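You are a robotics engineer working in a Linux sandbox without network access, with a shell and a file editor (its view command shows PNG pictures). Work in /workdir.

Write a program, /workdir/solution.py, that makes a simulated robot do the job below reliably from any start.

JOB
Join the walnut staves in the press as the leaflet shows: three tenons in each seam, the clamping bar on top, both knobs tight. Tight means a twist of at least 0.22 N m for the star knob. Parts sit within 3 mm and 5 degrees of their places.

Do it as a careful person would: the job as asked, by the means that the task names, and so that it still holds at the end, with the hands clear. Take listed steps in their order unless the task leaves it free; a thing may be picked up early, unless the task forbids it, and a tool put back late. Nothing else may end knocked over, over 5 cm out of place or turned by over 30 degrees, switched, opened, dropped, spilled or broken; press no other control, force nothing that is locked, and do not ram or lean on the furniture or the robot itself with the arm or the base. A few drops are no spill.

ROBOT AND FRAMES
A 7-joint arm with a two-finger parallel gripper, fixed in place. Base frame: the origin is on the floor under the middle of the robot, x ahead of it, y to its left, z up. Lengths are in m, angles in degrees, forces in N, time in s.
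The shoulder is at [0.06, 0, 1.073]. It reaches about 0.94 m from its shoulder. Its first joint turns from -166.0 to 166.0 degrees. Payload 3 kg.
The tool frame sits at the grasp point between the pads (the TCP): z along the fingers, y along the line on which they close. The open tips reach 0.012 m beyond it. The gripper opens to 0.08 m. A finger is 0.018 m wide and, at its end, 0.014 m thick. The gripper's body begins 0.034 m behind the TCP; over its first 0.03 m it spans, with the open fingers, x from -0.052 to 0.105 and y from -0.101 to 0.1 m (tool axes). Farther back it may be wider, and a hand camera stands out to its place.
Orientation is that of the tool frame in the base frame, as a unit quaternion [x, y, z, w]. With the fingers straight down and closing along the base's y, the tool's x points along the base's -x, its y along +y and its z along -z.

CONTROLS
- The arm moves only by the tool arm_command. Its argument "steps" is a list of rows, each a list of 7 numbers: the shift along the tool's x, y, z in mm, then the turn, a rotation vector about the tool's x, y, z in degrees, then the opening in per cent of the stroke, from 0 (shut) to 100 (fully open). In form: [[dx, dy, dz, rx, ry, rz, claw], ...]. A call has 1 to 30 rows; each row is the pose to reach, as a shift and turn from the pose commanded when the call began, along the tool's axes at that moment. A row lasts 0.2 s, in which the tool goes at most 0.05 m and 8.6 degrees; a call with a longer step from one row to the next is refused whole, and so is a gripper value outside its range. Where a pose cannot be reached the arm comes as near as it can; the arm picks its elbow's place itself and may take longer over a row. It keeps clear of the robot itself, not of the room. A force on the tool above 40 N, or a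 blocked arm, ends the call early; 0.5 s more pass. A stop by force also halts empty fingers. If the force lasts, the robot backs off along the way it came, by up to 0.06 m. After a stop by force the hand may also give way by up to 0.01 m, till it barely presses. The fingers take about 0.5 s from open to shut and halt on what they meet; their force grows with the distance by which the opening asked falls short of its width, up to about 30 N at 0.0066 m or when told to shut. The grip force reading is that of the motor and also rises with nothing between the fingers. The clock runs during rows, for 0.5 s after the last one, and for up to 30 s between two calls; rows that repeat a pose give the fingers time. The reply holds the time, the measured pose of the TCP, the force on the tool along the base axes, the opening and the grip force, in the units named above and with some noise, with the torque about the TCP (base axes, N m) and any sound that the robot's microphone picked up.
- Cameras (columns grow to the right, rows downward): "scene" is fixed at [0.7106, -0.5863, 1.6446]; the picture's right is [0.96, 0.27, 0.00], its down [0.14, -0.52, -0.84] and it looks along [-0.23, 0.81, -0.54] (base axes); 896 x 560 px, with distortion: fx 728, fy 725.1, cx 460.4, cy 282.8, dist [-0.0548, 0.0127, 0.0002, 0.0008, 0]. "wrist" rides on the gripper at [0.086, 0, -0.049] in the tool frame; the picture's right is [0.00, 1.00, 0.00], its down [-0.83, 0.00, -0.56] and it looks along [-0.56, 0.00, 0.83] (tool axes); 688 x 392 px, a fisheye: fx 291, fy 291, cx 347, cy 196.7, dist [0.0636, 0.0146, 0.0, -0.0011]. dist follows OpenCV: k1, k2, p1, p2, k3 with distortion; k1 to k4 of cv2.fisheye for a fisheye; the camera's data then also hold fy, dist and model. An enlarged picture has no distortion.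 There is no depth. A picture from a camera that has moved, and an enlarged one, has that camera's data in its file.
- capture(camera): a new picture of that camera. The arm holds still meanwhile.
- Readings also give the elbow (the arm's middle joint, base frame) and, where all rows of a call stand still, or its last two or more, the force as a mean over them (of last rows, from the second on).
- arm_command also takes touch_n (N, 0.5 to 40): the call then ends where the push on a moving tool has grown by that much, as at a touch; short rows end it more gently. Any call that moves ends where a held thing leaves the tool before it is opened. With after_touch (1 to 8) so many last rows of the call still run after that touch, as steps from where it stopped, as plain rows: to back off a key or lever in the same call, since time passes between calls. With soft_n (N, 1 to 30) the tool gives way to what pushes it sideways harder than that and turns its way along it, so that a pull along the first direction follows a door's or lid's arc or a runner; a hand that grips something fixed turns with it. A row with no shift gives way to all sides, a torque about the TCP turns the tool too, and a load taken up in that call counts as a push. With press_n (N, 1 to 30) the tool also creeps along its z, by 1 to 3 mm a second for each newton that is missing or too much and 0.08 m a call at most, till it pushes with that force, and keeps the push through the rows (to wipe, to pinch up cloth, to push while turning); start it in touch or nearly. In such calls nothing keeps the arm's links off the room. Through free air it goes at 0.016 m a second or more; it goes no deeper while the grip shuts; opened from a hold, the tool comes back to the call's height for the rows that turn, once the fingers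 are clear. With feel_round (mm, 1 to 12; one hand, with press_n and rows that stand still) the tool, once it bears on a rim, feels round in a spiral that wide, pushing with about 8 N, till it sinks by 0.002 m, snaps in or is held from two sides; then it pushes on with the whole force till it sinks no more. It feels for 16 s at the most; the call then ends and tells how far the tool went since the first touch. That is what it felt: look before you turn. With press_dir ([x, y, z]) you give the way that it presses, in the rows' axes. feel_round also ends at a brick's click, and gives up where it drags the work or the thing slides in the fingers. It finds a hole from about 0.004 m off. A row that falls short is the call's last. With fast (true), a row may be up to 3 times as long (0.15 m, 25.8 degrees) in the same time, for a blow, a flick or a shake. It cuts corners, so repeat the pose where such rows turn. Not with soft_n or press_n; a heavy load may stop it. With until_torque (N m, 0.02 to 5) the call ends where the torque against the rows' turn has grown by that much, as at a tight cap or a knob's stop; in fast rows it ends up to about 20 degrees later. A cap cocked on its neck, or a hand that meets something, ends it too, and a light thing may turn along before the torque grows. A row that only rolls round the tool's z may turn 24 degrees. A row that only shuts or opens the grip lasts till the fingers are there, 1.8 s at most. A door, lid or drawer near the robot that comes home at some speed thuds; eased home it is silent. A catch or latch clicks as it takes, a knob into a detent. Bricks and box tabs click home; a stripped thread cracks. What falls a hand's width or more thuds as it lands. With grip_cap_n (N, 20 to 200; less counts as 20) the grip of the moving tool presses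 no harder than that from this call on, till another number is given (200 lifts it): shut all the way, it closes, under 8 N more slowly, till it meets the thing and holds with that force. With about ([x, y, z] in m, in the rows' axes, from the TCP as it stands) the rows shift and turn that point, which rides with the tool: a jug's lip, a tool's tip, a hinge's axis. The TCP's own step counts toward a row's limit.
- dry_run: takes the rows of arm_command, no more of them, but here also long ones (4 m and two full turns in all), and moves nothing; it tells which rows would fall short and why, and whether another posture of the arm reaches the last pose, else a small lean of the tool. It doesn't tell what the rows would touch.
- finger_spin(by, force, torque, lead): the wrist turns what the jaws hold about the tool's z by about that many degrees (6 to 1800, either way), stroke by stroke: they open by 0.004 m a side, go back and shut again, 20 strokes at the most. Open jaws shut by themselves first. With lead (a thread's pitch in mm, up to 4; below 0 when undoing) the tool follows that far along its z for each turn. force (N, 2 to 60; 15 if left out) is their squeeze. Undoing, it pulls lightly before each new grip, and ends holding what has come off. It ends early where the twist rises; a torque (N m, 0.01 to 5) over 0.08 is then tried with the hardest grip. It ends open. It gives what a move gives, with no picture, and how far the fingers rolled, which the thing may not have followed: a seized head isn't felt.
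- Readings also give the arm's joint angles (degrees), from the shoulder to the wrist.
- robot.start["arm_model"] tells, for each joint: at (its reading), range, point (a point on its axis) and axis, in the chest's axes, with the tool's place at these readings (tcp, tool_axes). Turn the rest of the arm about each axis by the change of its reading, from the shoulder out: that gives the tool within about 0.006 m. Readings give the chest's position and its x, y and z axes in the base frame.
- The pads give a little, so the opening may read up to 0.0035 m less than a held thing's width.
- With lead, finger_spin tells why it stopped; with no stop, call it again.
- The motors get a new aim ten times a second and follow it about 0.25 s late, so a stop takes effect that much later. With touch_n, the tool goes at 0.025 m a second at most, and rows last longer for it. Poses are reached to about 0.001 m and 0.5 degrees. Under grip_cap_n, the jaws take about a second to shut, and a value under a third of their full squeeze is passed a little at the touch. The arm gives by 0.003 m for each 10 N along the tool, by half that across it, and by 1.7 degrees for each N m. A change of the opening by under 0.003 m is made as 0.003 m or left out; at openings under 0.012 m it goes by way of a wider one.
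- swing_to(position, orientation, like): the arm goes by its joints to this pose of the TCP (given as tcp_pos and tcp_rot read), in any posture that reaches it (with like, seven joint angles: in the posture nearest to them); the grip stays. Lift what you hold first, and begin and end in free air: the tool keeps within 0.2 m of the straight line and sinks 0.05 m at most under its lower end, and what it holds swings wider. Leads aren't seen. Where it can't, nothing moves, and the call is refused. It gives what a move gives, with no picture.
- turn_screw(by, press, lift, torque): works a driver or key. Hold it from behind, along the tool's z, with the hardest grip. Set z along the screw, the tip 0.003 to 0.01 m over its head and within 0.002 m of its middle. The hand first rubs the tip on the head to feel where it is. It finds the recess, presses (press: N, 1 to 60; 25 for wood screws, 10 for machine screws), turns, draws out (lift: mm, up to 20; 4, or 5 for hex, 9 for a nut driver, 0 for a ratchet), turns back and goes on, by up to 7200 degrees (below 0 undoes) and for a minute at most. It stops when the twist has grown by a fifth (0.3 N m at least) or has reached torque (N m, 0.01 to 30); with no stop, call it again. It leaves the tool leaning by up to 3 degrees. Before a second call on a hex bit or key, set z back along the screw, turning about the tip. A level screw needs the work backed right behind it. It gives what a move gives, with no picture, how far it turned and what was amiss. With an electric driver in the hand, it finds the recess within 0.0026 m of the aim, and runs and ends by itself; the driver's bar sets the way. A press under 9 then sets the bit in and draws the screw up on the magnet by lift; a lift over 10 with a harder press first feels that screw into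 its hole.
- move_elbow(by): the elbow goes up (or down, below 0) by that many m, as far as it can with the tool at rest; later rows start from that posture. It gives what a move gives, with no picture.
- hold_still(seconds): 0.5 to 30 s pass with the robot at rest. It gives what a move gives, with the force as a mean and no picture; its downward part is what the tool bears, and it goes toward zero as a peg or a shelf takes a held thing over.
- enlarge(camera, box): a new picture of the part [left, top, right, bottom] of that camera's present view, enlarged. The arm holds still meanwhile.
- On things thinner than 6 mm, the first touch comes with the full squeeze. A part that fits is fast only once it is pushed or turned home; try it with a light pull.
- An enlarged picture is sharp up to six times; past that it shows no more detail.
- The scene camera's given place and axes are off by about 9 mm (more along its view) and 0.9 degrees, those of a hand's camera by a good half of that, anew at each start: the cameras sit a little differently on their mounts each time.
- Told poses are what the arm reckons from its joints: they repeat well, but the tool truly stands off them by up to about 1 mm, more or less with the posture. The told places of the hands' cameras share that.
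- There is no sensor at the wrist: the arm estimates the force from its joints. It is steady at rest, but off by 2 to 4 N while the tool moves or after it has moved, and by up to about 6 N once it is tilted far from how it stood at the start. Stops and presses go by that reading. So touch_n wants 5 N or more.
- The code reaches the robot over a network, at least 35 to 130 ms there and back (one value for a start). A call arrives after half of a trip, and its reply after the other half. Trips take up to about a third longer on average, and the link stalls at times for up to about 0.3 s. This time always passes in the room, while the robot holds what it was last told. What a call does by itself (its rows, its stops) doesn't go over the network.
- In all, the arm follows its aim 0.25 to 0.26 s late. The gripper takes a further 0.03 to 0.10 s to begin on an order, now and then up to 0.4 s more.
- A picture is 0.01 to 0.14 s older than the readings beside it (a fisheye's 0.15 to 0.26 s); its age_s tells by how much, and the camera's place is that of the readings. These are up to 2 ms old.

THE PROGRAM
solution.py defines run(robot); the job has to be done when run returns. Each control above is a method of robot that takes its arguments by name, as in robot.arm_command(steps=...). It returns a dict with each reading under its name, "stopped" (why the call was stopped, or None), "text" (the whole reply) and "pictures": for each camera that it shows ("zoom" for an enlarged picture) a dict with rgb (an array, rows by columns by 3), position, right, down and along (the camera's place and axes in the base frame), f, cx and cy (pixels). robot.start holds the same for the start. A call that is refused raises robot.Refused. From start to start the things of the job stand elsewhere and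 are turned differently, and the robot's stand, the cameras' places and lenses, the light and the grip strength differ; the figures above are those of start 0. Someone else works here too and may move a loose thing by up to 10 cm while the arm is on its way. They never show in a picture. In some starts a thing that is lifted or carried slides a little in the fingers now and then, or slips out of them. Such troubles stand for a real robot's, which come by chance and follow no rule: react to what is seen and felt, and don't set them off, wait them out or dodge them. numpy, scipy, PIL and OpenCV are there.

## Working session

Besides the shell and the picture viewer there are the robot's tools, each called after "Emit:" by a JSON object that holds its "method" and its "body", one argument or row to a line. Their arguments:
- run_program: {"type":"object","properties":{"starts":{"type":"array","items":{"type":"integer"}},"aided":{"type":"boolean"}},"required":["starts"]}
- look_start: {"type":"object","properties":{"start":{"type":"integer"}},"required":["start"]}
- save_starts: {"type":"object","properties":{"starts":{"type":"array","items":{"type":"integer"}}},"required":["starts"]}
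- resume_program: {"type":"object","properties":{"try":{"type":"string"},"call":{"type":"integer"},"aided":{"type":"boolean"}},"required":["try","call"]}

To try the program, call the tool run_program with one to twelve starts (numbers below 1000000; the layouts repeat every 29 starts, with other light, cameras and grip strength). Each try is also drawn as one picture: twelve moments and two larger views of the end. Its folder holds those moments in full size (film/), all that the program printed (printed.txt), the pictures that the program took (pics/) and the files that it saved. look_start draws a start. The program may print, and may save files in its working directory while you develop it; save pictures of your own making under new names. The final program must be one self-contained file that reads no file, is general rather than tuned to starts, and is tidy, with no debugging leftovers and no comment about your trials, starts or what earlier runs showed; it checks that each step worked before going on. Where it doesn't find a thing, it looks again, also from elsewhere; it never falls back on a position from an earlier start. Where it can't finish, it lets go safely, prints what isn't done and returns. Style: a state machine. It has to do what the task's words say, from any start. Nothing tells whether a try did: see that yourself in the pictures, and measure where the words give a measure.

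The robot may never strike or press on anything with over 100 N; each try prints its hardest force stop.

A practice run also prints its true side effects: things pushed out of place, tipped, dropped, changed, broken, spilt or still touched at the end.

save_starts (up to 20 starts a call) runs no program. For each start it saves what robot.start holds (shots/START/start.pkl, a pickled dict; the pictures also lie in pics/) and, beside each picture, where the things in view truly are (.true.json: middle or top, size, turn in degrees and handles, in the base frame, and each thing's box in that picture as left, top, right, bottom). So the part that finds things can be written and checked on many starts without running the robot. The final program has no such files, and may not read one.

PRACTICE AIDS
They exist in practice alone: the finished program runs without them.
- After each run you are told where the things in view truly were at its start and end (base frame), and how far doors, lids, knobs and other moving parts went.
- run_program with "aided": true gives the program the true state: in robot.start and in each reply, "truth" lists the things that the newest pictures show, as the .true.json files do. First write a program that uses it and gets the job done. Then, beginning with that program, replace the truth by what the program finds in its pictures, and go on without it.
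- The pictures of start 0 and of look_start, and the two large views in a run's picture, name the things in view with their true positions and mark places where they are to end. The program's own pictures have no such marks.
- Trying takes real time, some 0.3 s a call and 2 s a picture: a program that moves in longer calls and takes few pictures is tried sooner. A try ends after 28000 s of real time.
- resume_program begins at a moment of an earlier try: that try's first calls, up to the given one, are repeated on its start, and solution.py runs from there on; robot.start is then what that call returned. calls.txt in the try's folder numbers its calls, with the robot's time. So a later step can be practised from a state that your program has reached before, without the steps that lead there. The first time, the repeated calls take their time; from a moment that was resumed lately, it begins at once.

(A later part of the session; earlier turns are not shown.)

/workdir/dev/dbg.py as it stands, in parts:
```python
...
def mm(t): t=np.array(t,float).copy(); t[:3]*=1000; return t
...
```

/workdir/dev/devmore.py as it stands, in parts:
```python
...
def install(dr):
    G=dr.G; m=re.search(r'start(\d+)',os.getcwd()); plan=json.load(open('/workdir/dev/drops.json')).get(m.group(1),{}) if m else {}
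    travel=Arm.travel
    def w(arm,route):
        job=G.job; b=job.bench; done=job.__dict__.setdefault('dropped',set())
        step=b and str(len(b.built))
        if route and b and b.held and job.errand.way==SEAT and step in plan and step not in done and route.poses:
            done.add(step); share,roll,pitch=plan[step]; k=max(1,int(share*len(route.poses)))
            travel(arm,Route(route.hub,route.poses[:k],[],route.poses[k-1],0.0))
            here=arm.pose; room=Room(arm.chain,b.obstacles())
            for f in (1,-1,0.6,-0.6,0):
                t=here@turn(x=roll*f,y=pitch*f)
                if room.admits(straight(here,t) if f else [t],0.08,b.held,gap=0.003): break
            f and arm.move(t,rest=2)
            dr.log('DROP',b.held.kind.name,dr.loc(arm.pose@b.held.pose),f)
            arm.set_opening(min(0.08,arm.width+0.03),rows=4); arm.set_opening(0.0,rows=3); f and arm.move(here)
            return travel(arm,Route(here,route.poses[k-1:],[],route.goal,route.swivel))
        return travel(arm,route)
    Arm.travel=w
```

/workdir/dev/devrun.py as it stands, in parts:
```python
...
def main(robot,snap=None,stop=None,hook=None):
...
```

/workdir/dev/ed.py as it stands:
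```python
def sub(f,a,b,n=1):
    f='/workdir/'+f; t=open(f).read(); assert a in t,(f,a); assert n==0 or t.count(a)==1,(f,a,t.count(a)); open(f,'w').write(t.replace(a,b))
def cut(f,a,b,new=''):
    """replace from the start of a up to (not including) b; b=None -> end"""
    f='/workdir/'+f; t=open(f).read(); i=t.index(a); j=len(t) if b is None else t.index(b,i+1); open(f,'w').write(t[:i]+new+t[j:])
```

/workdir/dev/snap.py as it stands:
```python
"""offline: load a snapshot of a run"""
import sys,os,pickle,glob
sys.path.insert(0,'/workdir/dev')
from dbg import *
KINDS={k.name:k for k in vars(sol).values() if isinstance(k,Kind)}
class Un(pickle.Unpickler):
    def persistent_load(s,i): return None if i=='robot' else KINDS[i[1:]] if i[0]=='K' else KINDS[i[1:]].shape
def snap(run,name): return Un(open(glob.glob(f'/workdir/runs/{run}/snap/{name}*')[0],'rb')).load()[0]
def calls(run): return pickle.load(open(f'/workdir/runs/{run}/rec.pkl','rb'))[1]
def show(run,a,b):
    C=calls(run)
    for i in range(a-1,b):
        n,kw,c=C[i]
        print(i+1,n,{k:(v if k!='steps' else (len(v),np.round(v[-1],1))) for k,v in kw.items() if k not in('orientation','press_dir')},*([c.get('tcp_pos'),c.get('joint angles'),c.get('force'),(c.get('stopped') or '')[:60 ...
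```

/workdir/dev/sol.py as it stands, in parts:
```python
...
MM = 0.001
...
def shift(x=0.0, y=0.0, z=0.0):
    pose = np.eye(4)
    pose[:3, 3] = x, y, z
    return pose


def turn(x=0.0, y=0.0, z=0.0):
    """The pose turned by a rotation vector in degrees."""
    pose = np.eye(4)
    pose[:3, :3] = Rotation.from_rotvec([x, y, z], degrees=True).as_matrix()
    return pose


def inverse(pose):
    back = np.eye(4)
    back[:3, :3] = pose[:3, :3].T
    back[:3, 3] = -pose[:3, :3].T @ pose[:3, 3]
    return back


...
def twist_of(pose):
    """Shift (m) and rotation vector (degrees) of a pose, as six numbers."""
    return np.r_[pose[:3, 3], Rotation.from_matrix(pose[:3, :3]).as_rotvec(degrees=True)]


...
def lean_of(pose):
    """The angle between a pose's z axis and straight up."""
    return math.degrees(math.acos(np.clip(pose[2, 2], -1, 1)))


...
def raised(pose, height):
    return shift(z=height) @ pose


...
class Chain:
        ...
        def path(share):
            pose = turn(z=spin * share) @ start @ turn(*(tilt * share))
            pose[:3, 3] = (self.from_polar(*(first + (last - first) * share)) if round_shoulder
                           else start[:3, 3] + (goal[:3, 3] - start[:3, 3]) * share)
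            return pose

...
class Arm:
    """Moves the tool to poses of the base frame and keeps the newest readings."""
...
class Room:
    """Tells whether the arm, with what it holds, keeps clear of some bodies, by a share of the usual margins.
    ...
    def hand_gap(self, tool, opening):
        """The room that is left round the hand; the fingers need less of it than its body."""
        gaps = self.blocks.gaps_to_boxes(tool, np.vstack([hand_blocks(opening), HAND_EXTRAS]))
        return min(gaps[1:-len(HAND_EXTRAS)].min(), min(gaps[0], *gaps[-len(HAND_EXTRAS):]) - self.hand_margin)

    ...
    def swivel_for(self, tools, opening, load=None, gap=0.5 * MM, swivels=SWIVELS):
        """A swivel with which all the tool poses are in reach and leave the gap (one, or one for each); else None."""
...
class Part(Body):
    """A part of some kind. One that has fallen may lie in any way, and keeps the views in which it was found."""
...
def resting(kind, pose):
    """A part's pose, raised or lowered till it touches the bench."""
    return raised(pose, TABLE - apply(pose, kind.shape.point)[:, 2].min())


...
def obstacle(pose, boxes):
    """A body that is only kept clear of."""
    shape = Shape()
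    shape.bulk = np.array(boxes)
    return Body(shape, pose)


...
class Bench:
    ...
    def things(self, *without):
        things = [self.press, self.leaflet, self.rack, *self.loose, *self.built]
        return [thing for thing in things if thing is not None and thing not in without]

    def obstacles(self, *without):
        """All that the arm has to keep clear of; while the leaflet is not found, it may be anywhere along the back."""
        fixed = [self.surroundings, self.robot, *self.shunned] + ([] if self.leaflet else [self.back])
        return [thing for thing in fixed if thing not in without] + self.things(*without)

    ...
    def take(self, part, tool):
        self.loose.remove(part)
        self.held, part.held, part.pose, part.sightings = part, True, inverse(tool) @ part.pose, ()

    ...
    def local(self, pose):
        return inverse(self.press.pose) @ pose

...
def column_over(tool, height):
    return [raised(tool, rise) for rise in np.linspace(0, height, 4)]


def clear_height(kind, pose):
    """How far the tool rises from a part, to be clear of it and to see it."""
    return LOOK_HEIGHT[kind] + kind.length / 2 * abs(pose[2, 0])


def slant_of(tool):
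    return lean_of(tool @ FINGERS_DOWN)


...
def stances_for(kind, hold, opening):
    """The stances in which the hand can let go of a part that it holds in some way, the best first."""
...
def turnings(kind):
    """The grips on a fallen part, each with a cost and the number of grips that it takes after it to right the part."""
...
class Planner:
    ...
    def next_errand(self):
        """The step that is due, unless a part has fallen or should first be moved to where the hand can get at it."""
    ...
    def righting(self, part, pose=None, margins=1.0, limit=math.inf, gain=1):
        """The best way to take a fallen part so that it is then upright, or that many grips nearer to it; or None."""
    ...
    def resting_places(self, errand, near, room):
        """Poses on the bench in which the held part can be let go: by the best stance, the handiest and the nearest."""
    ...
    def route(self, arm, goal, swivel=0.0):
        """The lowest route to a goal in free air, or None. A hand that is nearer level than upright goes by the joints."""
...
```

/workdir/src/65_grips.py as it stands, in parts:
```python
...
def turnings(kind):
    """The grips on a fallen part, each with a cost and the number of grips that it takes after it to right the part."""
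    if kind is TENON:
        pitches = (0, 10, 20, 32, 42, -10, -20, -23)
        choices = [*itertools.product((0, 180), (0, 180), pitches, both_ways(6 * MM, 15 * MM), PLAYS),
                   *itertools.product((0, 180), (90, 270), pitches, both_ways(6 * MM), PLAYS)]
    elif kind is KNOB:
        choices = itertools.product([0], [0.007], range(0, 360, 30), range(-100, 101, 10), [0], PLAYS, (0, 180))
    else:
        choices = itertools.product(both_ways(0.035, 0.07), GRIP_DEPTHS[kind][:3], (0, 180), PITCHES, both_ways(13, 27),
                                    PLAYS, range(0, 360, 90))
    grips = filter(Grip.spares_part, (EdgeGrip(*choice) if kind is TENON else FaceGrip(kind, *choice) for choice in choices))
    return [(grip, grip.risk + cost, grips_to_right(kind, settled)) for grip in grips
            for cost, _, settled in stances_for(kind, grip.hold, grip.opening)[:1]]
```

```bash
cd /workdir && cat > /tmp/a.py <<'E'
import sys; sys.path.insert(0,'dev')
from t_fall import *
from snap import snap
bench = Room(None, [obstacle(shift(z=TABLE), [((-1, -1, -1), (1, 1, 0))])])
seen=set()
for g,c,left in turnings(TENON):
    if left==0:
        t=resting(TENON,turn(x=90))@g.hold
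        s=stances_for(TENON,g.hold,g.opening)[0]
        k=(round(slant_of(t)) if slant_of(t)<90 else round(180-slant_of(t)),round(g.risk,1),round(c,1),round(bench.hand_gap(s[1]@g.hold,g.opening)*1000,1),round(slant_of(s[1]@g.hold)),round((s[1]-s[2])[2,3]*1000), round(bench.hand_gap(t,g.opening)*1000,1))
        if k not in seen and slant_of(t)<90: seen.add(k); print(k)
j=snap('029_start10','444_choose'); b=j.bench; b.shunned.clear()
for p in b.things(): print(getattr(getattr(p,'kind',None),'name',None),np.round(mm(twist_of(b.local(p.pose)))))
part=[p for p in b.loose if p.sightings and lean_of(p.pose)>20][0]
pl=Planner(j.arm.chain,b); e=pl.next_errand(); g=e.grip
tool=raised(g.on(part.pose),0.03); b.take(part,g.on(part.pose))
room=Room(pl.chain,b.obstacles(),leeway=LEEWAY/2)
for i,p in zip(range(14),pl.resting_places(e,tool,room)):
    hold=inverse(part.pose)
    sw=room.swivel_for(column_over(p @ hold, clear_height(part.kind, p)), g.width + 0.014, gap=-0.5 * MM)
    print(np.round(mm(twist_of(b.local(p@TENON.centre)))),sw,sw is not None and bool(pl.route(NS(pose=tool,swivel=e.swivel,opening=0,width=g.width),raised(p@hold,0.04),sw)),bool(pl.righting(Part(TENON,p),resting(TENON,p))))
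E
python3 /tmp/a.py
```

```text
(20, 1.0, 5.1, np.float64(1.2), 70, 7, np.float64(2.2))
(20, 2.0, 6.1, np.float64(1.2), 70, 7, np.float64(2.2))
(23, 1.0, 4.8, np.float64(5.1), 67, 7, np.float64(1.6))
(23, 2.0, 5.8, np.float64(5.1), 67, 7, np.float64(1.6))
None [0. 0. 0. 0. 0. 0.]
None [-299.  154.  -11.   60.   -1.   -1.]
rack [395.  48.   7.  -0.  -0. 166.]
last outer stave [-362.  -46.   37.    0.    0.   95.]
knob [ 413. -117.    5.    0.   -0.    8.]
knob [-100. -192.    5.    0.   -0.  -10.]
bar [ -37. -140.    4.    0.    0.  178.]
tenon [293.  26. -15.   2. 126. 126.]
tenon [343.  12.  35.  -0.  -0. 166.]
tenon [ 266. -144.   22.   -0.    0.   30.]
first outer stave [ 0.  1. 56. -0.  0.  0.]
tenon [-100.    0.   75.   -0.    0.    0.]
tenon [  -0.    1.   75.    0.   -0. -180.]
tenon [ 100.    1.   75.   -0.   -0. -180.]
inner stave [ -0.   1. 112.  -0.   0.  -0.]
tenon [-100.    1.  131.   -0.    0.    0.]
tenon [ -1.   1. 131.  -0.   0. 180.]
tenon [ 99.   1. 131.   0.   0. 180.]
inner stave [  0.   1. 168.  -0.  -0.  -0.]
[160. 160. -14.  69.  69.  69.] 0.0 True True
[160. 160. -14.  69. -69. -69.] 0.0 True True
[120. 160. -14.  69.  69.  69.] 0.0 True True
[120. 160. -14.  69. -69. -69.] 0.0 True True
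[ 80. 160. -14.  69.  69.  69.] 0.0 True True
[ 80. 160. -14.  69. -69. -69.] 0.0 True True
[ 40. 160. -14.  69.  69.  69.] 0.0 True True
[ 40. 160. -14.  69. -69. -69.] 0.0 True True
[160. 160. -14.  69.  69.  69.] 0.0 True True
[160. 160. -14.  69. -69. -69.] 0.0 True True
[120. 160. -14.  69.  69.  69.] 0.0 True True
[120. 160. -14.  69. -69. -69.] 0.0 True True
[ 80. 160. -14.  69.  69.  69.] 0.0 True True
[ 80. 160. -14.  69. -69. -69.] 0.0 True True
```

```bash
cd /workdir && PYTHONPATH=dev python3 - <<'E'
from ed import *
sub('src/65_grips.py','pitches = (0, 10, 20, 32, 42, -10, -20, -23)','pitches = (0, 10, 20, 32, 42, -10, -22)')
E
./build.sh; export OMP_NUM_THREADS=1 OPENBLAS_NUM_THREADS=1; (python3 dev/t_fall.py t2,t10 1 25 only > /tmp/f1.txt 2>&1 &  python3 dev/t_fall.py t6,t10 2 25 only > /tmp/f2.txt 2>&1; wait); cat /tmp/f1.txt /tmp/f2.txt | python3 -c "
import sys,re,collections
c=collections.Counter()
for l in sys.stdin:
    k=' '.join(re.findall(r'(turn|drag|seat|carry|slide)\(',l))+(' ok' if l.rstrip().endswith('ok') else ' FAIL')
    c[k]+=1
    if 'FAIL' in k or len(k.split())>4: print(l.rstrip()[:420])
print(c)"
```

```text
t2 26 [262, 53, -14]l90 gap7 drag(ten w0 sl0 r7.0 m0.3 [285, 50, -14]l90 1s) turn(ten w21 sl0 r1.0 m1.0 sl1 [434, 114, -7]l90 0s) turn(ten w21 sl22 r1.0 m1.0 sl69 [520, 40, -11]l180 0s) seat(ten w8 sl0 r0.0 m1.0 sl0 [0, 0, 75]l0 1s) ok
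t2 14 [160, -195, -14]l90 gap9 drag(ten w0 sl30 r9.0 m0.3 TROUBLE no way there)
t2 8 [163, -215, -14]l90 gap28 turn(ten w40 sl0 r0.0 m1.0 sl2 [100, 130, -7]l90 1s) turn(ten w21 sl0 r0.0 m1.0 sl1 [460, 70, -7]l90 0s) turn(ten w21 sl22 r1.0 m1.0 sl66 [440, -170, -11]l180 0s) seat(ten w8 sl0 r0.0 m1.0 sl0 [0, 0, 75]l0 0s) ok
t2 19 [-86, 85, -14]l90 gap15 drag(ten w0 sl0 r7.0 m0.3 [-49, 73, -14]l90 0s) turn(ten w40 sl22 r0.4 m1.0 sl22 [-36, 139, -7]l90 0s) turn(ten w21 sl22 r1.0 m1.0 sl68 [-40, 160, -11]l180 0s) seat(ten w8 sl0 r0.0 m1.0 sl0 [0, 0, 75]l0 0s) ok
t2 9 [125, 86, -14]l90 gap14 STUCK
t10 4 [118, -79, -14]l90 gap8 drag(ten w0 sl0 r7.0 m0.3 [84, -71, -14]l90 0s) turn(ten w40 sl32 r1.4 m1.0 sl32 [280, -100, -7]l90 0s) turn(ten w21 sl22 r1.0 m1.0 sl68 [315, -61, 29]l0 0s) seat(ten w8 sl0 r0.0 m1.0 sl0 [0, 0, 187]l0 0s) ok
t10 22 [-49, 97, -14]l90 gap34 STUCK
t6 1 [227, 56, -14]l90 gap5 drag(ten w0 sl12 r7.8 m0.3 [235, -66, -14]l90 1s) turn(ten w21 sl10 r1.0 m1.0 sl12 [249, -147, -7]l90 0s) turn(ten w21 sl22 r1.0 m1.0 sl69 [286, -144, -11]l180 0s) seat(ten w8 sl0 r0.0 m1.0 sl0 [0, 0, 131]l0 0s) ok
t6 13 [-121, -202, -14]l90 gap3 STUCK
t6 8 [314, -158, -14]l90 gap7 drag(ten w0 sl0 r7.0 m0.3 [290, -149, -14]l90 1s) turn(ten w40 sl32 r0.0 m1.0 sl33 [480, 50, -7]l90 0s) turn(ten w21 sl22 r1.0 m1.0 sl67 [480, -170, 29]l0 0s) seat(ten w8 sl0 r0.0 m1.0 sl0 [0, 0, 131]l0 0s) ok
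t6 17 [-14, -71, -14]l90 gap3 drag(ten w0 sl0 r7.0 m0.3 [-47, -93, -14]l90 0s) turn(ten w40 sl10 r0.4 m1.0 sl12 [20, 160, -7]l90 0s) turn(ten w21 sl22 r1.0 m1.0 sl68 [-240, -140, -11]l180 0s) seat(ten w8 sl0 r0.0 m1.0 sl0 [0, 0, 131]l0 0s) ok
t6 19 [151, 65, -14]l90 gap4 STUCK
t10 28 [34, 100, -14]l90 gap33 STUCK
Counter({'turn seat ok': 45, 'turn turn seat ok': 42, 'drag turn turn seat ok': 6, ' FAIL': 5, 'drag FAIL': 1, 'turn turn turn seat ok': 1})
```

```bash
cd /workdir && PYTHONPATH=dev python3 - <<'E'
from ed import *
sub('dev/devmore.py','''    travel=Arm.travel
''','''    travel=Arm.travel
    if 'true' in plan: dr.sol.TRUE_ENOUGH=plan['true']*MM
''')
E
cat > dev/drops.json <<E
{"6":{"1":[0.2,0,25],"6":[0.4,20,0]},
 "7":{"2":[0.35,15,15],"9":[0.25,0,-25]},
 "8":{"3":[0.15,25,0],"10":[0.5,0,25]},
 "10":{"1":[0.5,0,25],"7":[0.3,20,10]},
 "12":{"2":[0.6,20,0],"6":[0.15,0,25]},
 "14":{"1":[0.05,20,0],"7":[0.7,0,25]},
 "15":{"3":[0.85,20,0],"9":[0.08,0,25],"true":0.4},
 "16":{"2":[0.45,20,0],"11":[0.75,0,25]},
 "26":{"5":[0.1,20,10],"10":[0.95,0,25]},
 "29":{"true":0.3}}
E
cat > solution.py <<'E'
import sys; sys.path.insert(0,'/workdir/dev')
def run(robot):
    import devrun; devrun.main(robot,stop=lambda job,name: job.troubles>=9 or (job.bench and len(job.bench.built)>=13 and name=='choose'))
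E
```

```text
(no output)
```

Emit:
{"method": "run_program", "body": {
  "starts": [6,7,8,10,12,14,15,16,26,29]
}}

```text
start 6: the program ran to its end; ended at 1950 s after 1067 calls; force stops 1, the hardest at 40 N; side effects: none; picture: runs/030_start6/film.png
truly, at the start (base frame, m): outer walnut stave middle [0.062, 0.65, 0.768], turned 49.0 degrees; small loose tenon middle [0.375, 0.191, 0.772], turned -42.0 degrees; small loose tenon middle [0.407, 0.227, 0.772], turned -42.0 degrees; small loose tenon middle [0.439, 0.262, 0.772], turned -42.0 degrees; inner walnut stave middle [-0.075, 0.819, 0.768], turned -117.0 degrees; small loose tenon middle [0.406, 0.163, 0.772], turned -42.0 degrees; small loose tenon middle [0.438, 0.199, 0.772], turned -42.0 degrees; small loose tenon middle [0.47, 0.234, 0.772], turned -42.0 degrees; inner walnut stave middle [0.68, 0.19, 0.768], turned -140.0 degrees; small loose tenon middle [0.438, 0.135, 0.772], turned -42.0 degrees; small loose tenon middle [0.47, 0.171, 0.772], turned -42.0 degrees; small loose tenon middle [0.502, 0.206, 0.772], turned -42.0 degrees; outer walnut stave middle [0.005, 0.719, 0.768], turned 46.0 degrees; maple clamping bar middle [0.196, 0.456, 0.751], turned -45.0 degrees; star knob middle [0.22, 0.346, 0.751], turned -57.0 degrees; star knob middle [0.144, 0.396, 0.751], turned -124.0 degrees
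truly, at the end (base frame, m): outer walnut stave middle [0.284, 0.511, 0.786], turned -45.0 degrees; inner walnut stave middle [0.284, 0.511, 0.898], turned 135.0 degrees; inner walnut stave middle [0.285, 0.51, 0.842], turned -45.0 degrees; outer walnut stave middle [0.284, 0.511, 0.954], turned 135.0 degrees; maple clamping bar middle [0.506, 0.559, 0.751], turned 135.0 degrees; star knob middle [0.22, 0.346, 0.751], turned -57.0 degrees; star knob middle [0.144, 0.396, 0.751], turned -124.0 degrees; tenon holder middle [0.438, 0.199, 0.752], turned -42.0 degrees
Trouble in state carry: the tenon has left the fingers
Trouble in state grasp: the fingers missed the tenon
Trouble in state carry: the arm was stopped: stopped in row 7: the held thing left the tool; the commanded pose is now the measured one
Trouble in state carry: the tenon has left the fingers
Trouble in state carry: the tenon has left the fingers
Trouble in state carry: the arm was stopped: stopped in row 5: the held thing left the tool; the commanded pose is now the measured one
stopped on purpose
real 1589s, of that in calls 1286s, 1067 calls
sim time 1950.2

start 7: the program ran to its end; ended at 1620 s after 818 calls; force stops 1, the hardest at 40 N; side effects: none; picture: runs/030_start7/film.png
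truly, at the start (base frame, m): outer walnut stave middle [0.18, 0.58, 0.768], turned 40.0 degrees; small loose tenon middle [0.587, 0.106, 0.772], turned -39.0 degrees; small loose tenon middle [0.618, 0.143, 0.772], turned -39.0 degrees; small loose tenon middle [0.648, 0.181, 0.772], turned -39.0 degrees; inner walnut stave middle [0.068, 0.751, 0.768], turned 76.0 degrees; small loose tenon middle [0.62, 0.08, 0.772], turned -39.0 degrees; small loose tenon middle [0.65, 0.117, 0.772], turned -39.0 degrees; small loose tenon middle [0.681, 0.154, 0.772], turned -39.0 degrees; inner walnut stave middle [0.554, 0.213, 0.768], turned 36.0 degrees; small loose tenon middle [0.653, 0.053, 0.772], turned -39.0 degrees; small loose tenon middle [0.683, 0.091, 0.772], turned -39.0 degrees; small loose tenon middle [0.713, 0.128, 0.772], turned -39.0 degrees; outer walnut stave middle [0.129, 0.62, 0.768], turned 47.0 degrees; maple clamping bar middle [0.306, 0.346, 0.751], turned -48.0 degrees; star knob middle [0.389, 0.605, 0.751], turned -10.0 degrees; star knob middle [0.522, 0.501, 0.751], turned -104.0 degrees
truly, at the end (base frame, m): outer walnut stave middle [0.426, 0.44, 0.786], turned -45.0 degrees; inner walnut stave middle [0.426, 0.44, 0.842], turned -45.0 degrees; inner walnut stave middle [0.426, 0.44, 0.898], turned -45.0 degrees; outer walnut stave middle [0.426, 0.44, 0.954], turned -45.0 degrees; maple clamping bar middle [0.306, 0.346, 0.751], turned -48.0 degrees; star knob middle [0.122, 0.759, 0.751], turned -75.0 degrees; star knob middle [0.404, 0.304, 0.751], turned -45.0 degrees; leaflet middle [0.402, 0.819, 0.873], turned -46.0 degrees
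Trouble in state carry: the tenon has left the fingers
Trouble in state carry: the tenon has left the fingers
stopped on purpose
real 1328s, of that in calls 1043s, 818 calls
sim time 1619.4

start 8: the program ran to its end; ended at 1302 s after 654 calls; force stops 1, the hardest at 40 N; side effects: none; picture: runs/030_start8/film.png
truly, at the start (base frame, m): outer walnut stave middle [0.242, 0.626, 0.768], turned 44.0 degrees; small loose tenon middle [0.614, 0.171, 0.772], turned -49.0 degrees; small loose tenon middle [0.65, 0.203, 0.772], turned -49.0 degrees; small loose tenon middle [0.687, 0.234, 0.772], turned -49.0 degrees; inner walnut stave middle [0.051, 0.785, 0.768], turned -153.0 degrees; small loose tenon middle [0.642, 0.139, 0.772], turned -49.0 degrees; small loose tenon middle [0.678, 0.171, 0.772], turned -49.0 degrees; small loose tenon middle [0.714, 0.202, 0.772], turned -49.0 degrees; inner walnut stave middle [0.585, 0.25, 0.768], turned 39.0 degrees; small loose tenon middle [0.669, 0.108, 0.772], turned -49.0 degrees; small loose tenon middle [0.705, 0.139, 0.772], turned -49.0 degrees; small loose tenon middle [0.742, 0.171, 0.772], turned -49.0 degrees; outer walnut stave middle [0.204, 0.706, 0.768], turned 59.0 degrees; maple clamping bar middle [0.361, 0.412, 0.751], turned -44.0 degrees; star knob middle [0.344, 0.308, 0.751], turned -163.0 degrees; star knob middle [0.609, 0.601, 0.751], turned 105.0 degrees
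truly, at the end (base frame, m): outer walnut stave middle [0.461, 0.476, 0.786], turned -45.0 degrees; inner walnut stave middle [0.461, 0.476, 0.898], turned 135.0 degrees; inner walnut stave middle [0.462, 0.475, 0.842], turned -45.0 degrees; outer walnut stave middle [0.462, 0.477, 0.954], turned -45.0 degrees; maple clamping bar middle [0.35, 0.377, 0.751], turned -43.0 degrees; star knob middle [0.344, 0.308, 0.751], turned -163.0 degrees; star knob middle [0.787, 0.292, 0.751], turned 75.0 degrees; tenon holder middle [0.678, 0.171, 0.752], turned -49.0 degrees
Trouble in state carry: the tenon has left the fingers
Trouble in state carry: the tenon has left the fingers
stopped on purpose
real 1147s, of that in calls 907s, 654 calls
sim time 1302.4

start 10: the program ran to its end; ended at 1239 s after 616 calls; force stops 1, the hardest at 40 N; side effects: none; picture: runs/030_start10/film.png
truly, at the start (base frame, m): outer walnut stave middle [0.643, 0.333, 0.768], turned -1.0 degrees; small loose tenon middle [0.673, -0.283, 0.772], turned -104.0 degrees; small loose tenon middle [0.72, -0.295, 0.772], turned -104.0 degrees; small loose tenon middle [0.767, -0.306, 0.772], turned -104.0 degrees; inner walnut stave middle [0.637, 0.533, 0.768], turned -160.0 degrees; small loose tenon middle [0.663, -0.324, 0.772], turned -104.0 degrees; small loose tenon middle [0.71, -0.335, 0.772], turned -104.0 degrees; small loose tenon middle [0.757, -0.347, 0.772], turned -104.0 degrees; inner walnut stave middle [0.642, -0.206, 0.768], turned -2.0 degrees; small loose tenon middle [0.653, -0.365, 0.772], turned -104.0 degrees; small loose tenon middle [0.7, -0.376, 0.772], turned -104.0 degrees; small loose tenon middle [0.747, -0.388, 0.772],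 turned -104.0 degrees; outer walnut stave middle [0.616, 0.422, 0.768], turned 5.0 degrees; maple clamping bar middle [0.556, 0.078, 0.751], turned -92.0 degrees; star knob middle [0.47, 0.16, 0.751], turned -40.0 degrees; star knob middle [0.544, -0.353, 0.751], turned -142.0 degrees
truly, at the end (base frame, m): outer walnut stave middle [0.662, 0.06, 0.786], turned -90.0 degrees; inner walnut stave middle [0.662, 0.06, 0.842], turned 90.0 degrees; inner walnut stave middle [0.662, 0.059, 0.898], turned -90.0 degrees; outer walnut stave middle [0.662, 0.06, 0.954], turned -90.0 degrees; maple clamping bar middle [0.52, 0.097, 0.751], turned -92.0 degrees; star knob middle [0.47, 0.16, 0.751], turned -40.0 degrees; star knob middle [0.544, -0.353, 0.751], turned -142.0 degrees; leaflet middle [0.913, 0.357, 0.873], turned -91.0 degrees
Trouble in state carry: the tenon has left the fingers
Trouble in state carry: the tenon has left the fingers
stopped on purpose
real 1068s, of that in calls 856s, 616 calls
sim time 1239.3

start 12: the program ran to its end; ended at 1586 s after 827 calls; force stops 2, the hardest at 40 N; side effects: none; picture: runs/030_start12/film.png
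truly, at the start (base frame, m): outer walnut stave middle [0.543, 0.495, 0.768], turned 1.0 degrees; small loose tenon middle [0.507, -0.117, 0.772], turned -83.0 degrees; small loose tenon middle [0.554, -0.112, 0.772], turned -83.0 degrees; small loose tenon middle [0.602, -0.106, 0.772], turned -83.0 degrees; inner walnut stave middle [0.539, 0.628, 0.768], turned 1.0 degrees; small loose tenon middle [0.512, -0.159, 0.772], turned -83.0 degrees; small loose tenon middle [0.559, -0.153, 0.772], turned -83.0 degrees; small loose tenon middle [0.607, -0.148, 0.772], turned -83.0 degrees; inner walnut stave middle [0.437, 0.025, 0.768], turned -93.0 degrees; small loose tenon middle [0.516, -0.201, 0.772], turned -83.0 degrees; small loose tenon middle [0.564, -0.195, 0.772], turned -83.0 degrees; small loose tenon middle [0.612, -0.19, 0.772], turned -83.0 degrees; outer walnut stave middle [0.54, 0.572, 0.768], turned -5.0 degrees; maple clamping bar middle [0.51, 0.184, 0.751], turned 90.0 degrees; star knob middle [0.705, 0.375, 0.751], turned -152.0 degrees; star knob middle [0.435, 0.241, 0.751], turned -50.0 degrees
truly, at the end (base frame, m): outer walnut stave middle [0.612, 0.209, 0.786], turned -90.0 degrees; inner walnut stave middle [0.612, 0.209, 0.842], turned -90.0 degrees; inner walnut stave middle [0.612, 0.209, 0.898], turned 90.0 degrees; outer walnut stave middle [0.612, 0.209, 0.954], turned -90.0 degrees; maple clamping bar middle [0.712, -0.071, 0.751], turned -90.0 degrees; star knob middle [0.532, 0.451, 0.751], turned -90.0 degrees; star knob middle [0.435, 0.241, 0.751], turned -50.0 degrees; leaflet middle [0.857, 0.522, 0.873], turned -93.0 degrees
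Trouble in state carry: the tenon has left the fingers
Trouble in state carry: the tenon has left the fingers
stopped on purpose
real 1352s, of that in calls 1066s, 827 calls
sim time 1585.9

start 14: the program ran to its end; ended at 1208 s after 600 calls; force stops 1, the hardest at 40 N; side effects: none; picture: runs/030_start14/film.png
truly, at the start (base frame, m): outer walnut stave middle [0.153, 0.601, 0.768], turned -147.0 degrees; small loose tenon middle [0.54, 0.166, 0.772], turned -82.0 degrees; small loose tenon middle [0.588, 0.172, 0.772], turned -82.0 degrees; small loose tenon middle [0.635, 0.178, 0.772], turned -82.0 degrees; inner walnut stave middle [-0.004, 0.788, 0.768], turned -157.0 degrees; small loose tenon middle [0.546, 0.124, 0.772], turned -82.0 degrees; small loose tenon middle [0.593, 0.13, 0.772], turned -82.0 degrees; small loose tenon middle [0.641, 0.137, 0.772], turned -82.0 degrees; inner walnut stave middle [0.502, 0.219, 0.768], turned 47.0 degrees; small loose tenon middle [0.551, 0.082, 0.772], turned -82.0 degrees; small loose tenon middle [0.599, 0.089, 0.772], turned -82.0 degrees; small loose tenon middle [0.646, 0.095, 0.772], turned -82.0 degrees; outer walnut stave middle [0.083, 0.634, 0.768], turned 46.0 degrees; maple clamping bar middle [0.299, 0.362, 0.751], turned -48.0 degrees; star knob middle [-0.033, 0.597, 0.751], turned -152.0 degrees; star knob middle [0.482, 0.531, 0.751], turned -139.0 degrees
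truly, at the end (base frame, m): outer walnut stave middle [0.355, 0.44, 0.786], turned 135.0 degrees; inner walnut stave middle [0.357, 0.439, 0.898], turned 135.0 degrees; inner walnut stave middle [0.356, 0.44, 0.842], turned 135.0 degrees; outer walnut stave middle [0.356, 0.44, 0.954], turned -45.0 degrees; maple clamping bar middle [0.243, 0.347, 0.751], turned 133.0 degrees; star knob middle [-0.033, 0.597, 0.751], turned -152.0 degrees; star knob middle [0.58, 0.505, 0.751], turned -139.0 degrees; tenon holder middle [0.593, 0.13, 0.752], turned -82.0 degrees
Trouble in state carry: the tenon has left the fingers
Trouble in state carry: the tenon has left the fingers
stopped on purpose
real 1098s, of that in calls 861s, 600 calls
sim time 1208.1

start 15: the program ran to its end; ended at 1466 s after 742 calls; force stops 0; side effects: none; picture: runs/030_start15/film.png
truly, at the start (base frame, m): outer walnut stave middle [0.084, 0.599, 0.768], turned 58.0 degrees; small loose tenon middle [0.469, 0.219, 0.772], turned -79.0 degrees; small loose tenon middle [0.516, 0.228, 0.772], turned -79.0 degrees; small loose tenon middle [0.563, 0.237, 0.772], turned -79.0 degrees; inner walnut stave middle [-0.044, 0.769, 0.768], turned 7.0 degrees; small loose tenon middle [0.477, 0.178, 0.772], turned -79.0 degrees; small loose tenon middle [0.524, 0.187, 0.772], turned -79.0 degrees; small loose tenon middle [0.571, 0.196, 0.772], turned -79.0 degrees; inner walnut stave middle [0.404, 0.096, 0.768], turned -51.0 degrees; small loose tenon middle [0.484, 0.137, 0.772], turned -79.0 degrees; small loose tenon middle [0.532, 0.146, 0.772], turned -79.0 degrees; small loose tenon middle [0.579, 0.155, 0.772], turned -79.0 degrees; outer walnut stave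 middle [0.056, 0.682, 0.768], turned 46.0 degrees; maple clamping bar middle [0.246, 0.372, 0.751], turned 131.0 degrees; star knob middle [0.409, 0.625, 0.751], turned -125.0 degrees; star knob middle [0.48, 0.476, 0.751], turned 120.0 degrees
truly, at the end (base frame, m): outer walnut stave middle [0.32, 0.475, 0.786], turned -45.0 degrees; inner walnut stave middle [0.321, 0.475, 0.898], turned -45.0 degrees; inner walnut stave middle [0.32, 0.475, 0.842], turned -45.0 degrees; outer walnut stave middle [0.32, 0.476, 0.954], turned -45.0 degrees; maple clamping bar middle [0.241, 0.354, 0.751], turned 131.0 degrees; star knob middle [0.624, 0.442, 0.751], turned -105.0 degrees; star knob middle [0.576, 0.503, 0.751], turned 121.0 degrees; leaflet middle [0.271, 0.876, 0.873], turned -45.0 degrees
Trouble in state carry: the tenon has left the fingers
Trouble in state carry: the arm was stopped: stopped in row 9: the held thing left the tool; the commanded pose is now the measured one
Trouble in state carry: the tenon has left the fingers
Trouble in state grasp: something is in the way of the grip on the tenon
Trouble in state grasp: the fingers missed the tenon
stopped on purpose
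real 1296s, of that in calls 996s, 742 calls
sim time 1465.6

start 16: the program ran to its end; ended at 1481 s after 767 calls; force stops 1, the hardest at 40 N; side effects: none; picture: runs/030_start16/film.png
truly, at the start (base frame, m): outer walnut stave middle [0.113, 0.652, 0.768], turned 50.0 degrees; small loose tenon middle [0.591, 0.296, 0.772], turned -41.0 degrees; small loose tenon middle [0.623, 0.332, 0.772], turned -41.0 degrees; small loose tenon middle [0.655, 0.368, 0.772], turned -41.0 degrees; inner walnut stave middle [0.007, 0.801, 0.768], turned 24.0 degrees; small loose tenon middle [0.623, 0.268, 0.772], turned -41.0 degrees; small loose tenon middle [0.654, 0.304, 0.772], turned -41.0 degrees; small loose tenon middle [0.686, 0.34, 0.772], turned -41.0 degrees; inner walnut stave middle [0.54, 0.099, 0.768], turned 152.0 degrees; small loose tenon middle [0.654, 0.24, 0.772], turned -41.0 degrees; small loose tenon middle [0.686, 0.277, 0.772], turned -41.0 degrees; small loose tenon middle [0.718, 0.313, 0.772], turned -41.0 degrees; outer walnut stave middle [0.083, 0.705, 0.768], turned 46.0 degrees; maple clamping bar middle [0.268, 0.448, 0.751], turned -45.0 degrees; star knob middle [0.212, 0.379, 0.751], turned 20.0 degrees; star knob middle [0.424, 0.263, 0.751], turned 90.0 degrees
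truly, at the end (base frame, m): outer walnut stave middle [0.355, 0.511, 0.786], turned -45.0 degrees; inner walnut stave middle [0.355, 0.511, 0.898], turned -45.0 degrees; inner walnut stave middle [0.355, 0.511, 0.842], turned 135.0 degrees; outer walnut stave middle [0.354, 0.512, 0.954], turned -45.0 degrees; maple clamping bar middle [0.686, 0.448, 0.751], turned -45.0 degrees; star knob middle [0.212, 0.379, 0.751], turned 20.0 degrees; star knob middle [0.424, 0.263, 0.751], turned 90.0 degrees; leaflet middle [0.317, 0.87, 0.873], turned -43.0 degrees
Trouble in state carry: the arm was stopped: stopped in row 5: the held thing left the tool; the commanded pose is now the measured one
Trouble in state carry: the tenon has left the fingers
Trouble in state carry: the arm was stopped: stopped in row 5: the held thing left the tool; the commanded pose is now the measured one
Trouble in state carry: the tenon has left the fingers
stopped on purpose
real 1205s, of that in calls 976s, 767 calls
sim time 1480.9

start 26: the program ran to its end; ended at 1730 s after 899 calls; force stops 0; side effects: pn tenon3 on the floor; picture: runs/030_start26/film.png
truly, at the start (base frame, m): outer walnut stave middle [0.173, 0.631, 0.768], turned 52.0 degrees; small loose tenon middle [0.571, 0.125, 0.772], turned -39.0 degrees; small loose tenon middle [0.601, 0.162, 0.772], turned -39.0 degrees; small loose tenon middle [0.631, 0.2, 0.772], turned -39.0 degrees; inner walnut stave middle [0.01, 0.748, 0.768], turned 17.0 degrees; small loose tenon middle [0.603, 0.099, 0.772], turned -39.0 degrees; small loose tenon middle [0.634, 0.136, 0.772], turned -39.0 degrees; small loose tenon middle [0.664, 0.173, 0.772], turned -39.0 degrees; inner walnut stave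 middle [0.592, 0.409, 0.768], turned -46.0 degrees; small loose tenon middle [0.636, 0.072, 0.772], turned -39.0 degrees; small loose tenon middle [0.666, 0.11, 0.772], turned -39.0 degrees; small loose tenon middle [0.696, 0.147, 0.772], turned -39.0 degrees; outer walnut stave middle [0.118, 0.67, 0.768], turned 46.0 degrees; maple clamping bar middle [0.351, 0.348, 0.751], turned -42.0 degrees; star knob middle [0.167, 0.409, 0.751], turned 43.0 degrees; star knob middle [0.453, 0.124, 0.751], turned -96.0 degrees
truly, at the end (base frame, m): outer walnut stave middle [0.39, 0.475, 0.786], turned -45.0 degrees; inner walnut stave middle [0.39, 0.476, 0.842], turned -45.0 degrees; small loose tenon middle [0.683, -0.397, 0.004], turned 14.0 degrees; inner walnut stave middle [0.39, 0.476, 0.898], turned -45.0 degrees; small loose tenon middle [0.319, 0.547, 0.925], turned -45.0 degrees; small loose tenon middle [0.389, 0.476, 0.925], turned -45.0 degrees; outer walnut stave middle [0.118, 0.67, 0.768], turned 46.0 degrees; maple clamping bar middle [0.337, 0.335, 0.751], turned -42.0 degrees; star knob middle [0.167, 0.409, 0.751], turned 43.0 degrees; star knob middle [0.453, 0.124, 0.751], turned -96.0 degrees
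Trouble in state carry: the tenon has left the fingers
Trouble in state carry: the tenon has left the fingers
Trouble in state choose: no tenon is to be found
Trouble in state choose: no tenon is to be found
Trouble in state choose: no tenon is to be found
Not fitted: tenon, last outer stave, bar, knob, knob
The knobs are not tight.
real 1429s, of that in calls 1108s, 899 calls
sim time 1730.4

start 29: the program ran to its end; ended at 1172 s after 588 calls; force stops 0; side effects: none; picture: runs/030_start29/film.png
truly, at the start (base frame, m): outer walnut stave middle [0.226, 0.735, 0.768], turned 49.0 degrees; small loose tenon middle [0.663, 0.354, 0.772], turned -43.0 degrees; small loose tenon middle [0.696, 0.389, 0.772], turned -43.0 degrees; small loose tenon middle [0.728, 0.424, 0.772], turned -43.0 degrees; inner walnut stave middle [0.079, 0.833, 0.768], turned 35.0 degrees; small loose tenon middle [0.694, 0.325, 0.772], turned -43.0 degrees; small loose tenon middle [0.727, 0.36, 0.772], turned -43.0 degrees; small loose tenon middle [0.759, 0.396, 0.772], turned -43.0 degrees; inner walnut stave middle [0.562, 0.358, 0.768], turned 41.0 degrees; small loose tenon middle [0.725, 0.297, 0.772], turned -43.0 degrees; small loose tenon middle [0.757, 0.332, 0.772], turned -43.0 degrees; small loose tenon middle [0.79, 0.367, 0.772], turned -43.0 degrees; outer walnut stave middle [0.193, 0.798, 0.768], turned 49.0 degrees; maple clamping bar middle [0.366, 0.494, 0.751], turned -48.0 degrees; star knob middle [0.205, 0.531, 0.751], turned -28.0 degrees; star knob middle [0.387, 0.362, 0.751], turned 141.0 degrees
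truly, at the end (base frame, m): outer walnut stave middle [0.426, 0.581, 0.786], turned -45.0 degrees; inner walnut stave middle [0.426, 0.582, 0.898], turned -45.0 degrees; inner walnut stave middle [0.426, 0.582, 0.842], turned -45.0 degrees; outer walnut stave middle [0.427, 0.581, 0.954], turned -45.0 degrees; maple clamping bar middle [0.781, 0.2, 0.751], turned 45.0 degrees; star knob middle [0.205, 0.531, 0.751], turned -28.0 degrees; star knob middle [0.387, 0.362, 0.751], turned 141.0 degrees; tenon holder middle [0.729, 0.362, 0.752], turned -42.0 degrees
Trouble in state lift: the arm was stopped: stopped in row 6: the held thing left the tool; the commanded pose is now the measured one
Trouble in state carry: the arm was stopped: stopped in row 19: the held thing left the tool; the commanded pose is now the measured one
stopped on purpose
real 1028s, of that in calls 812s, 588 calls
sim time 1171.9
```

```bash
cd /workdir; for r in 6 7 8 10 12 14 16; do echo == $r; grep -n -B4 "its limit" runs/030_start$r/log.txt | grep -v "^--" | sed 's/np.float64//g; s/  */ /g; s/stopped in row/row/; s/the force on the tool passed its limit at 40 N.*heard/LIMIT/' | cut -c1-170 | grep -v "confirm\|approach"; done
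```

```text
== 6
86-[135 278s] grasp
87-[136 283s] stop: row 17: the force on the tool changed by as much as was asked; the commanded pose now lies on the row's line, as far along as the tool got heard: None
88-[136 283s] touch [ 0.3 -0.1 -4.8 -0. -0.1 0.3] F [0.4, -0.3, 0.9] w 0.035
89:[137 284s] stop: row 1: LIMIT: None F [-0.9, -0.6, 0.8] w 0.033 at [ 196.2 -123.3 -6. ]
== 7
386-[555 1121s] stop: row 17: the force on the tool changed by as much as was asked; the commanded pose now lies on the row's line, as far along as the tool got heard: No
387-[555 1121s] touch [ 0.3 0. -4.9 -0.2 0.4 0. ] F [-1.1, 0.1, 3.2] w 0.0
388-[556 1122s] drag
389-[557 1124s] press {} F [-1.5, -0.4, 4.2] w 0.0
390:[558 1126s] stop: row 6: LIMIT: None F [-1.6, 0.4, 3.0] w 0.0 at [ 300.6 -134. 2.4]
== 8
359-[507 1029s] errand turn tenon Edge at [166.2 -62.1 -15.4 65.4 75. 74.9] lean90 o-6 slant0 l0 sw0 m1.0 cost0.4 -> False
362-[511 1044s] grasp
363:[512 1048s] stop: row 17: LIMIT: None F [-0.3, -0.8, 1.7] w 0.054 at [147.6 -70.5 -5.2]
== 10
321-[462 955s] errand turn tenon Edge at [278.9 -55.2 -14.6 0.4 127.1 127.1] lean90 o0 slant22 l0 sw-25 m1.0 cost1.0 -> False
324-[470 968s] grasp
325:[471 972s] stop: row 17: LIMIT: None F [-2.3, -0.5, 1.7] w 0.0344 at [279.3 -85.5 -3.4]
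== 12
312-[471 922s] carry
313-[471 922s] deliver turn [320.4 -0.2 -13.7 0. 127.3 127.3] lean 90 slant 1 sw 0.0 miny -21.1
314-[475 935s] set_down
315-[476 935s] load True [-0.83 1.28 0.24 0.21 0.26 1.37] [ 0.98 90. ] w 0.0393
316:[477 940s] stop: row 13: LIMIT: None F [-0.2, -1.8, 2.1] w 0.0393 at [319.8 -19.4 -4.4]
321-[487 958s] errand turn tenon Edge at [320.4 -38.4 -12.5 90. -0.1 -0. ] lean90 o-0 slant22 l0 sw50 m1.0 cost1.0 -> False
324-[497 974s] grasp
325:[498 978s] stop: row 17: LIMIT: None F [-0.9, -1.3, 1.0] w 0.0353 at [319.9 -29.7 -2.7]
== 14
260-[350 720s] errand turn tenon Edge at [190.6 -77.3 -14.2 66.9 -76.8 -82.9] lean90 o-0 slant6 l0 sw0 m1.0 cost0.0 -> False
263-[353 728s] grasp
264:[354 732s] stop: row 18: LIMIT: None F [0.4, 1.6, 0.2] w 0.0536 at [210.1 -81.8 -6.1]
== 16
420-[620 1217s] errand turn tenon Edge at [ 71.2 -147. -13.5 67. 79.1 86. ] lean91 o-0 slant7 l0 sw50 m1.0 cost0.0 -> False
423-[629 1235s] grasp
424:[630 1240s] stop: row 18: LIMIT: None F [-0.7, -1.4, 1.0] w 0.0536 at [ 51.6 -153.7 -4.9]
```

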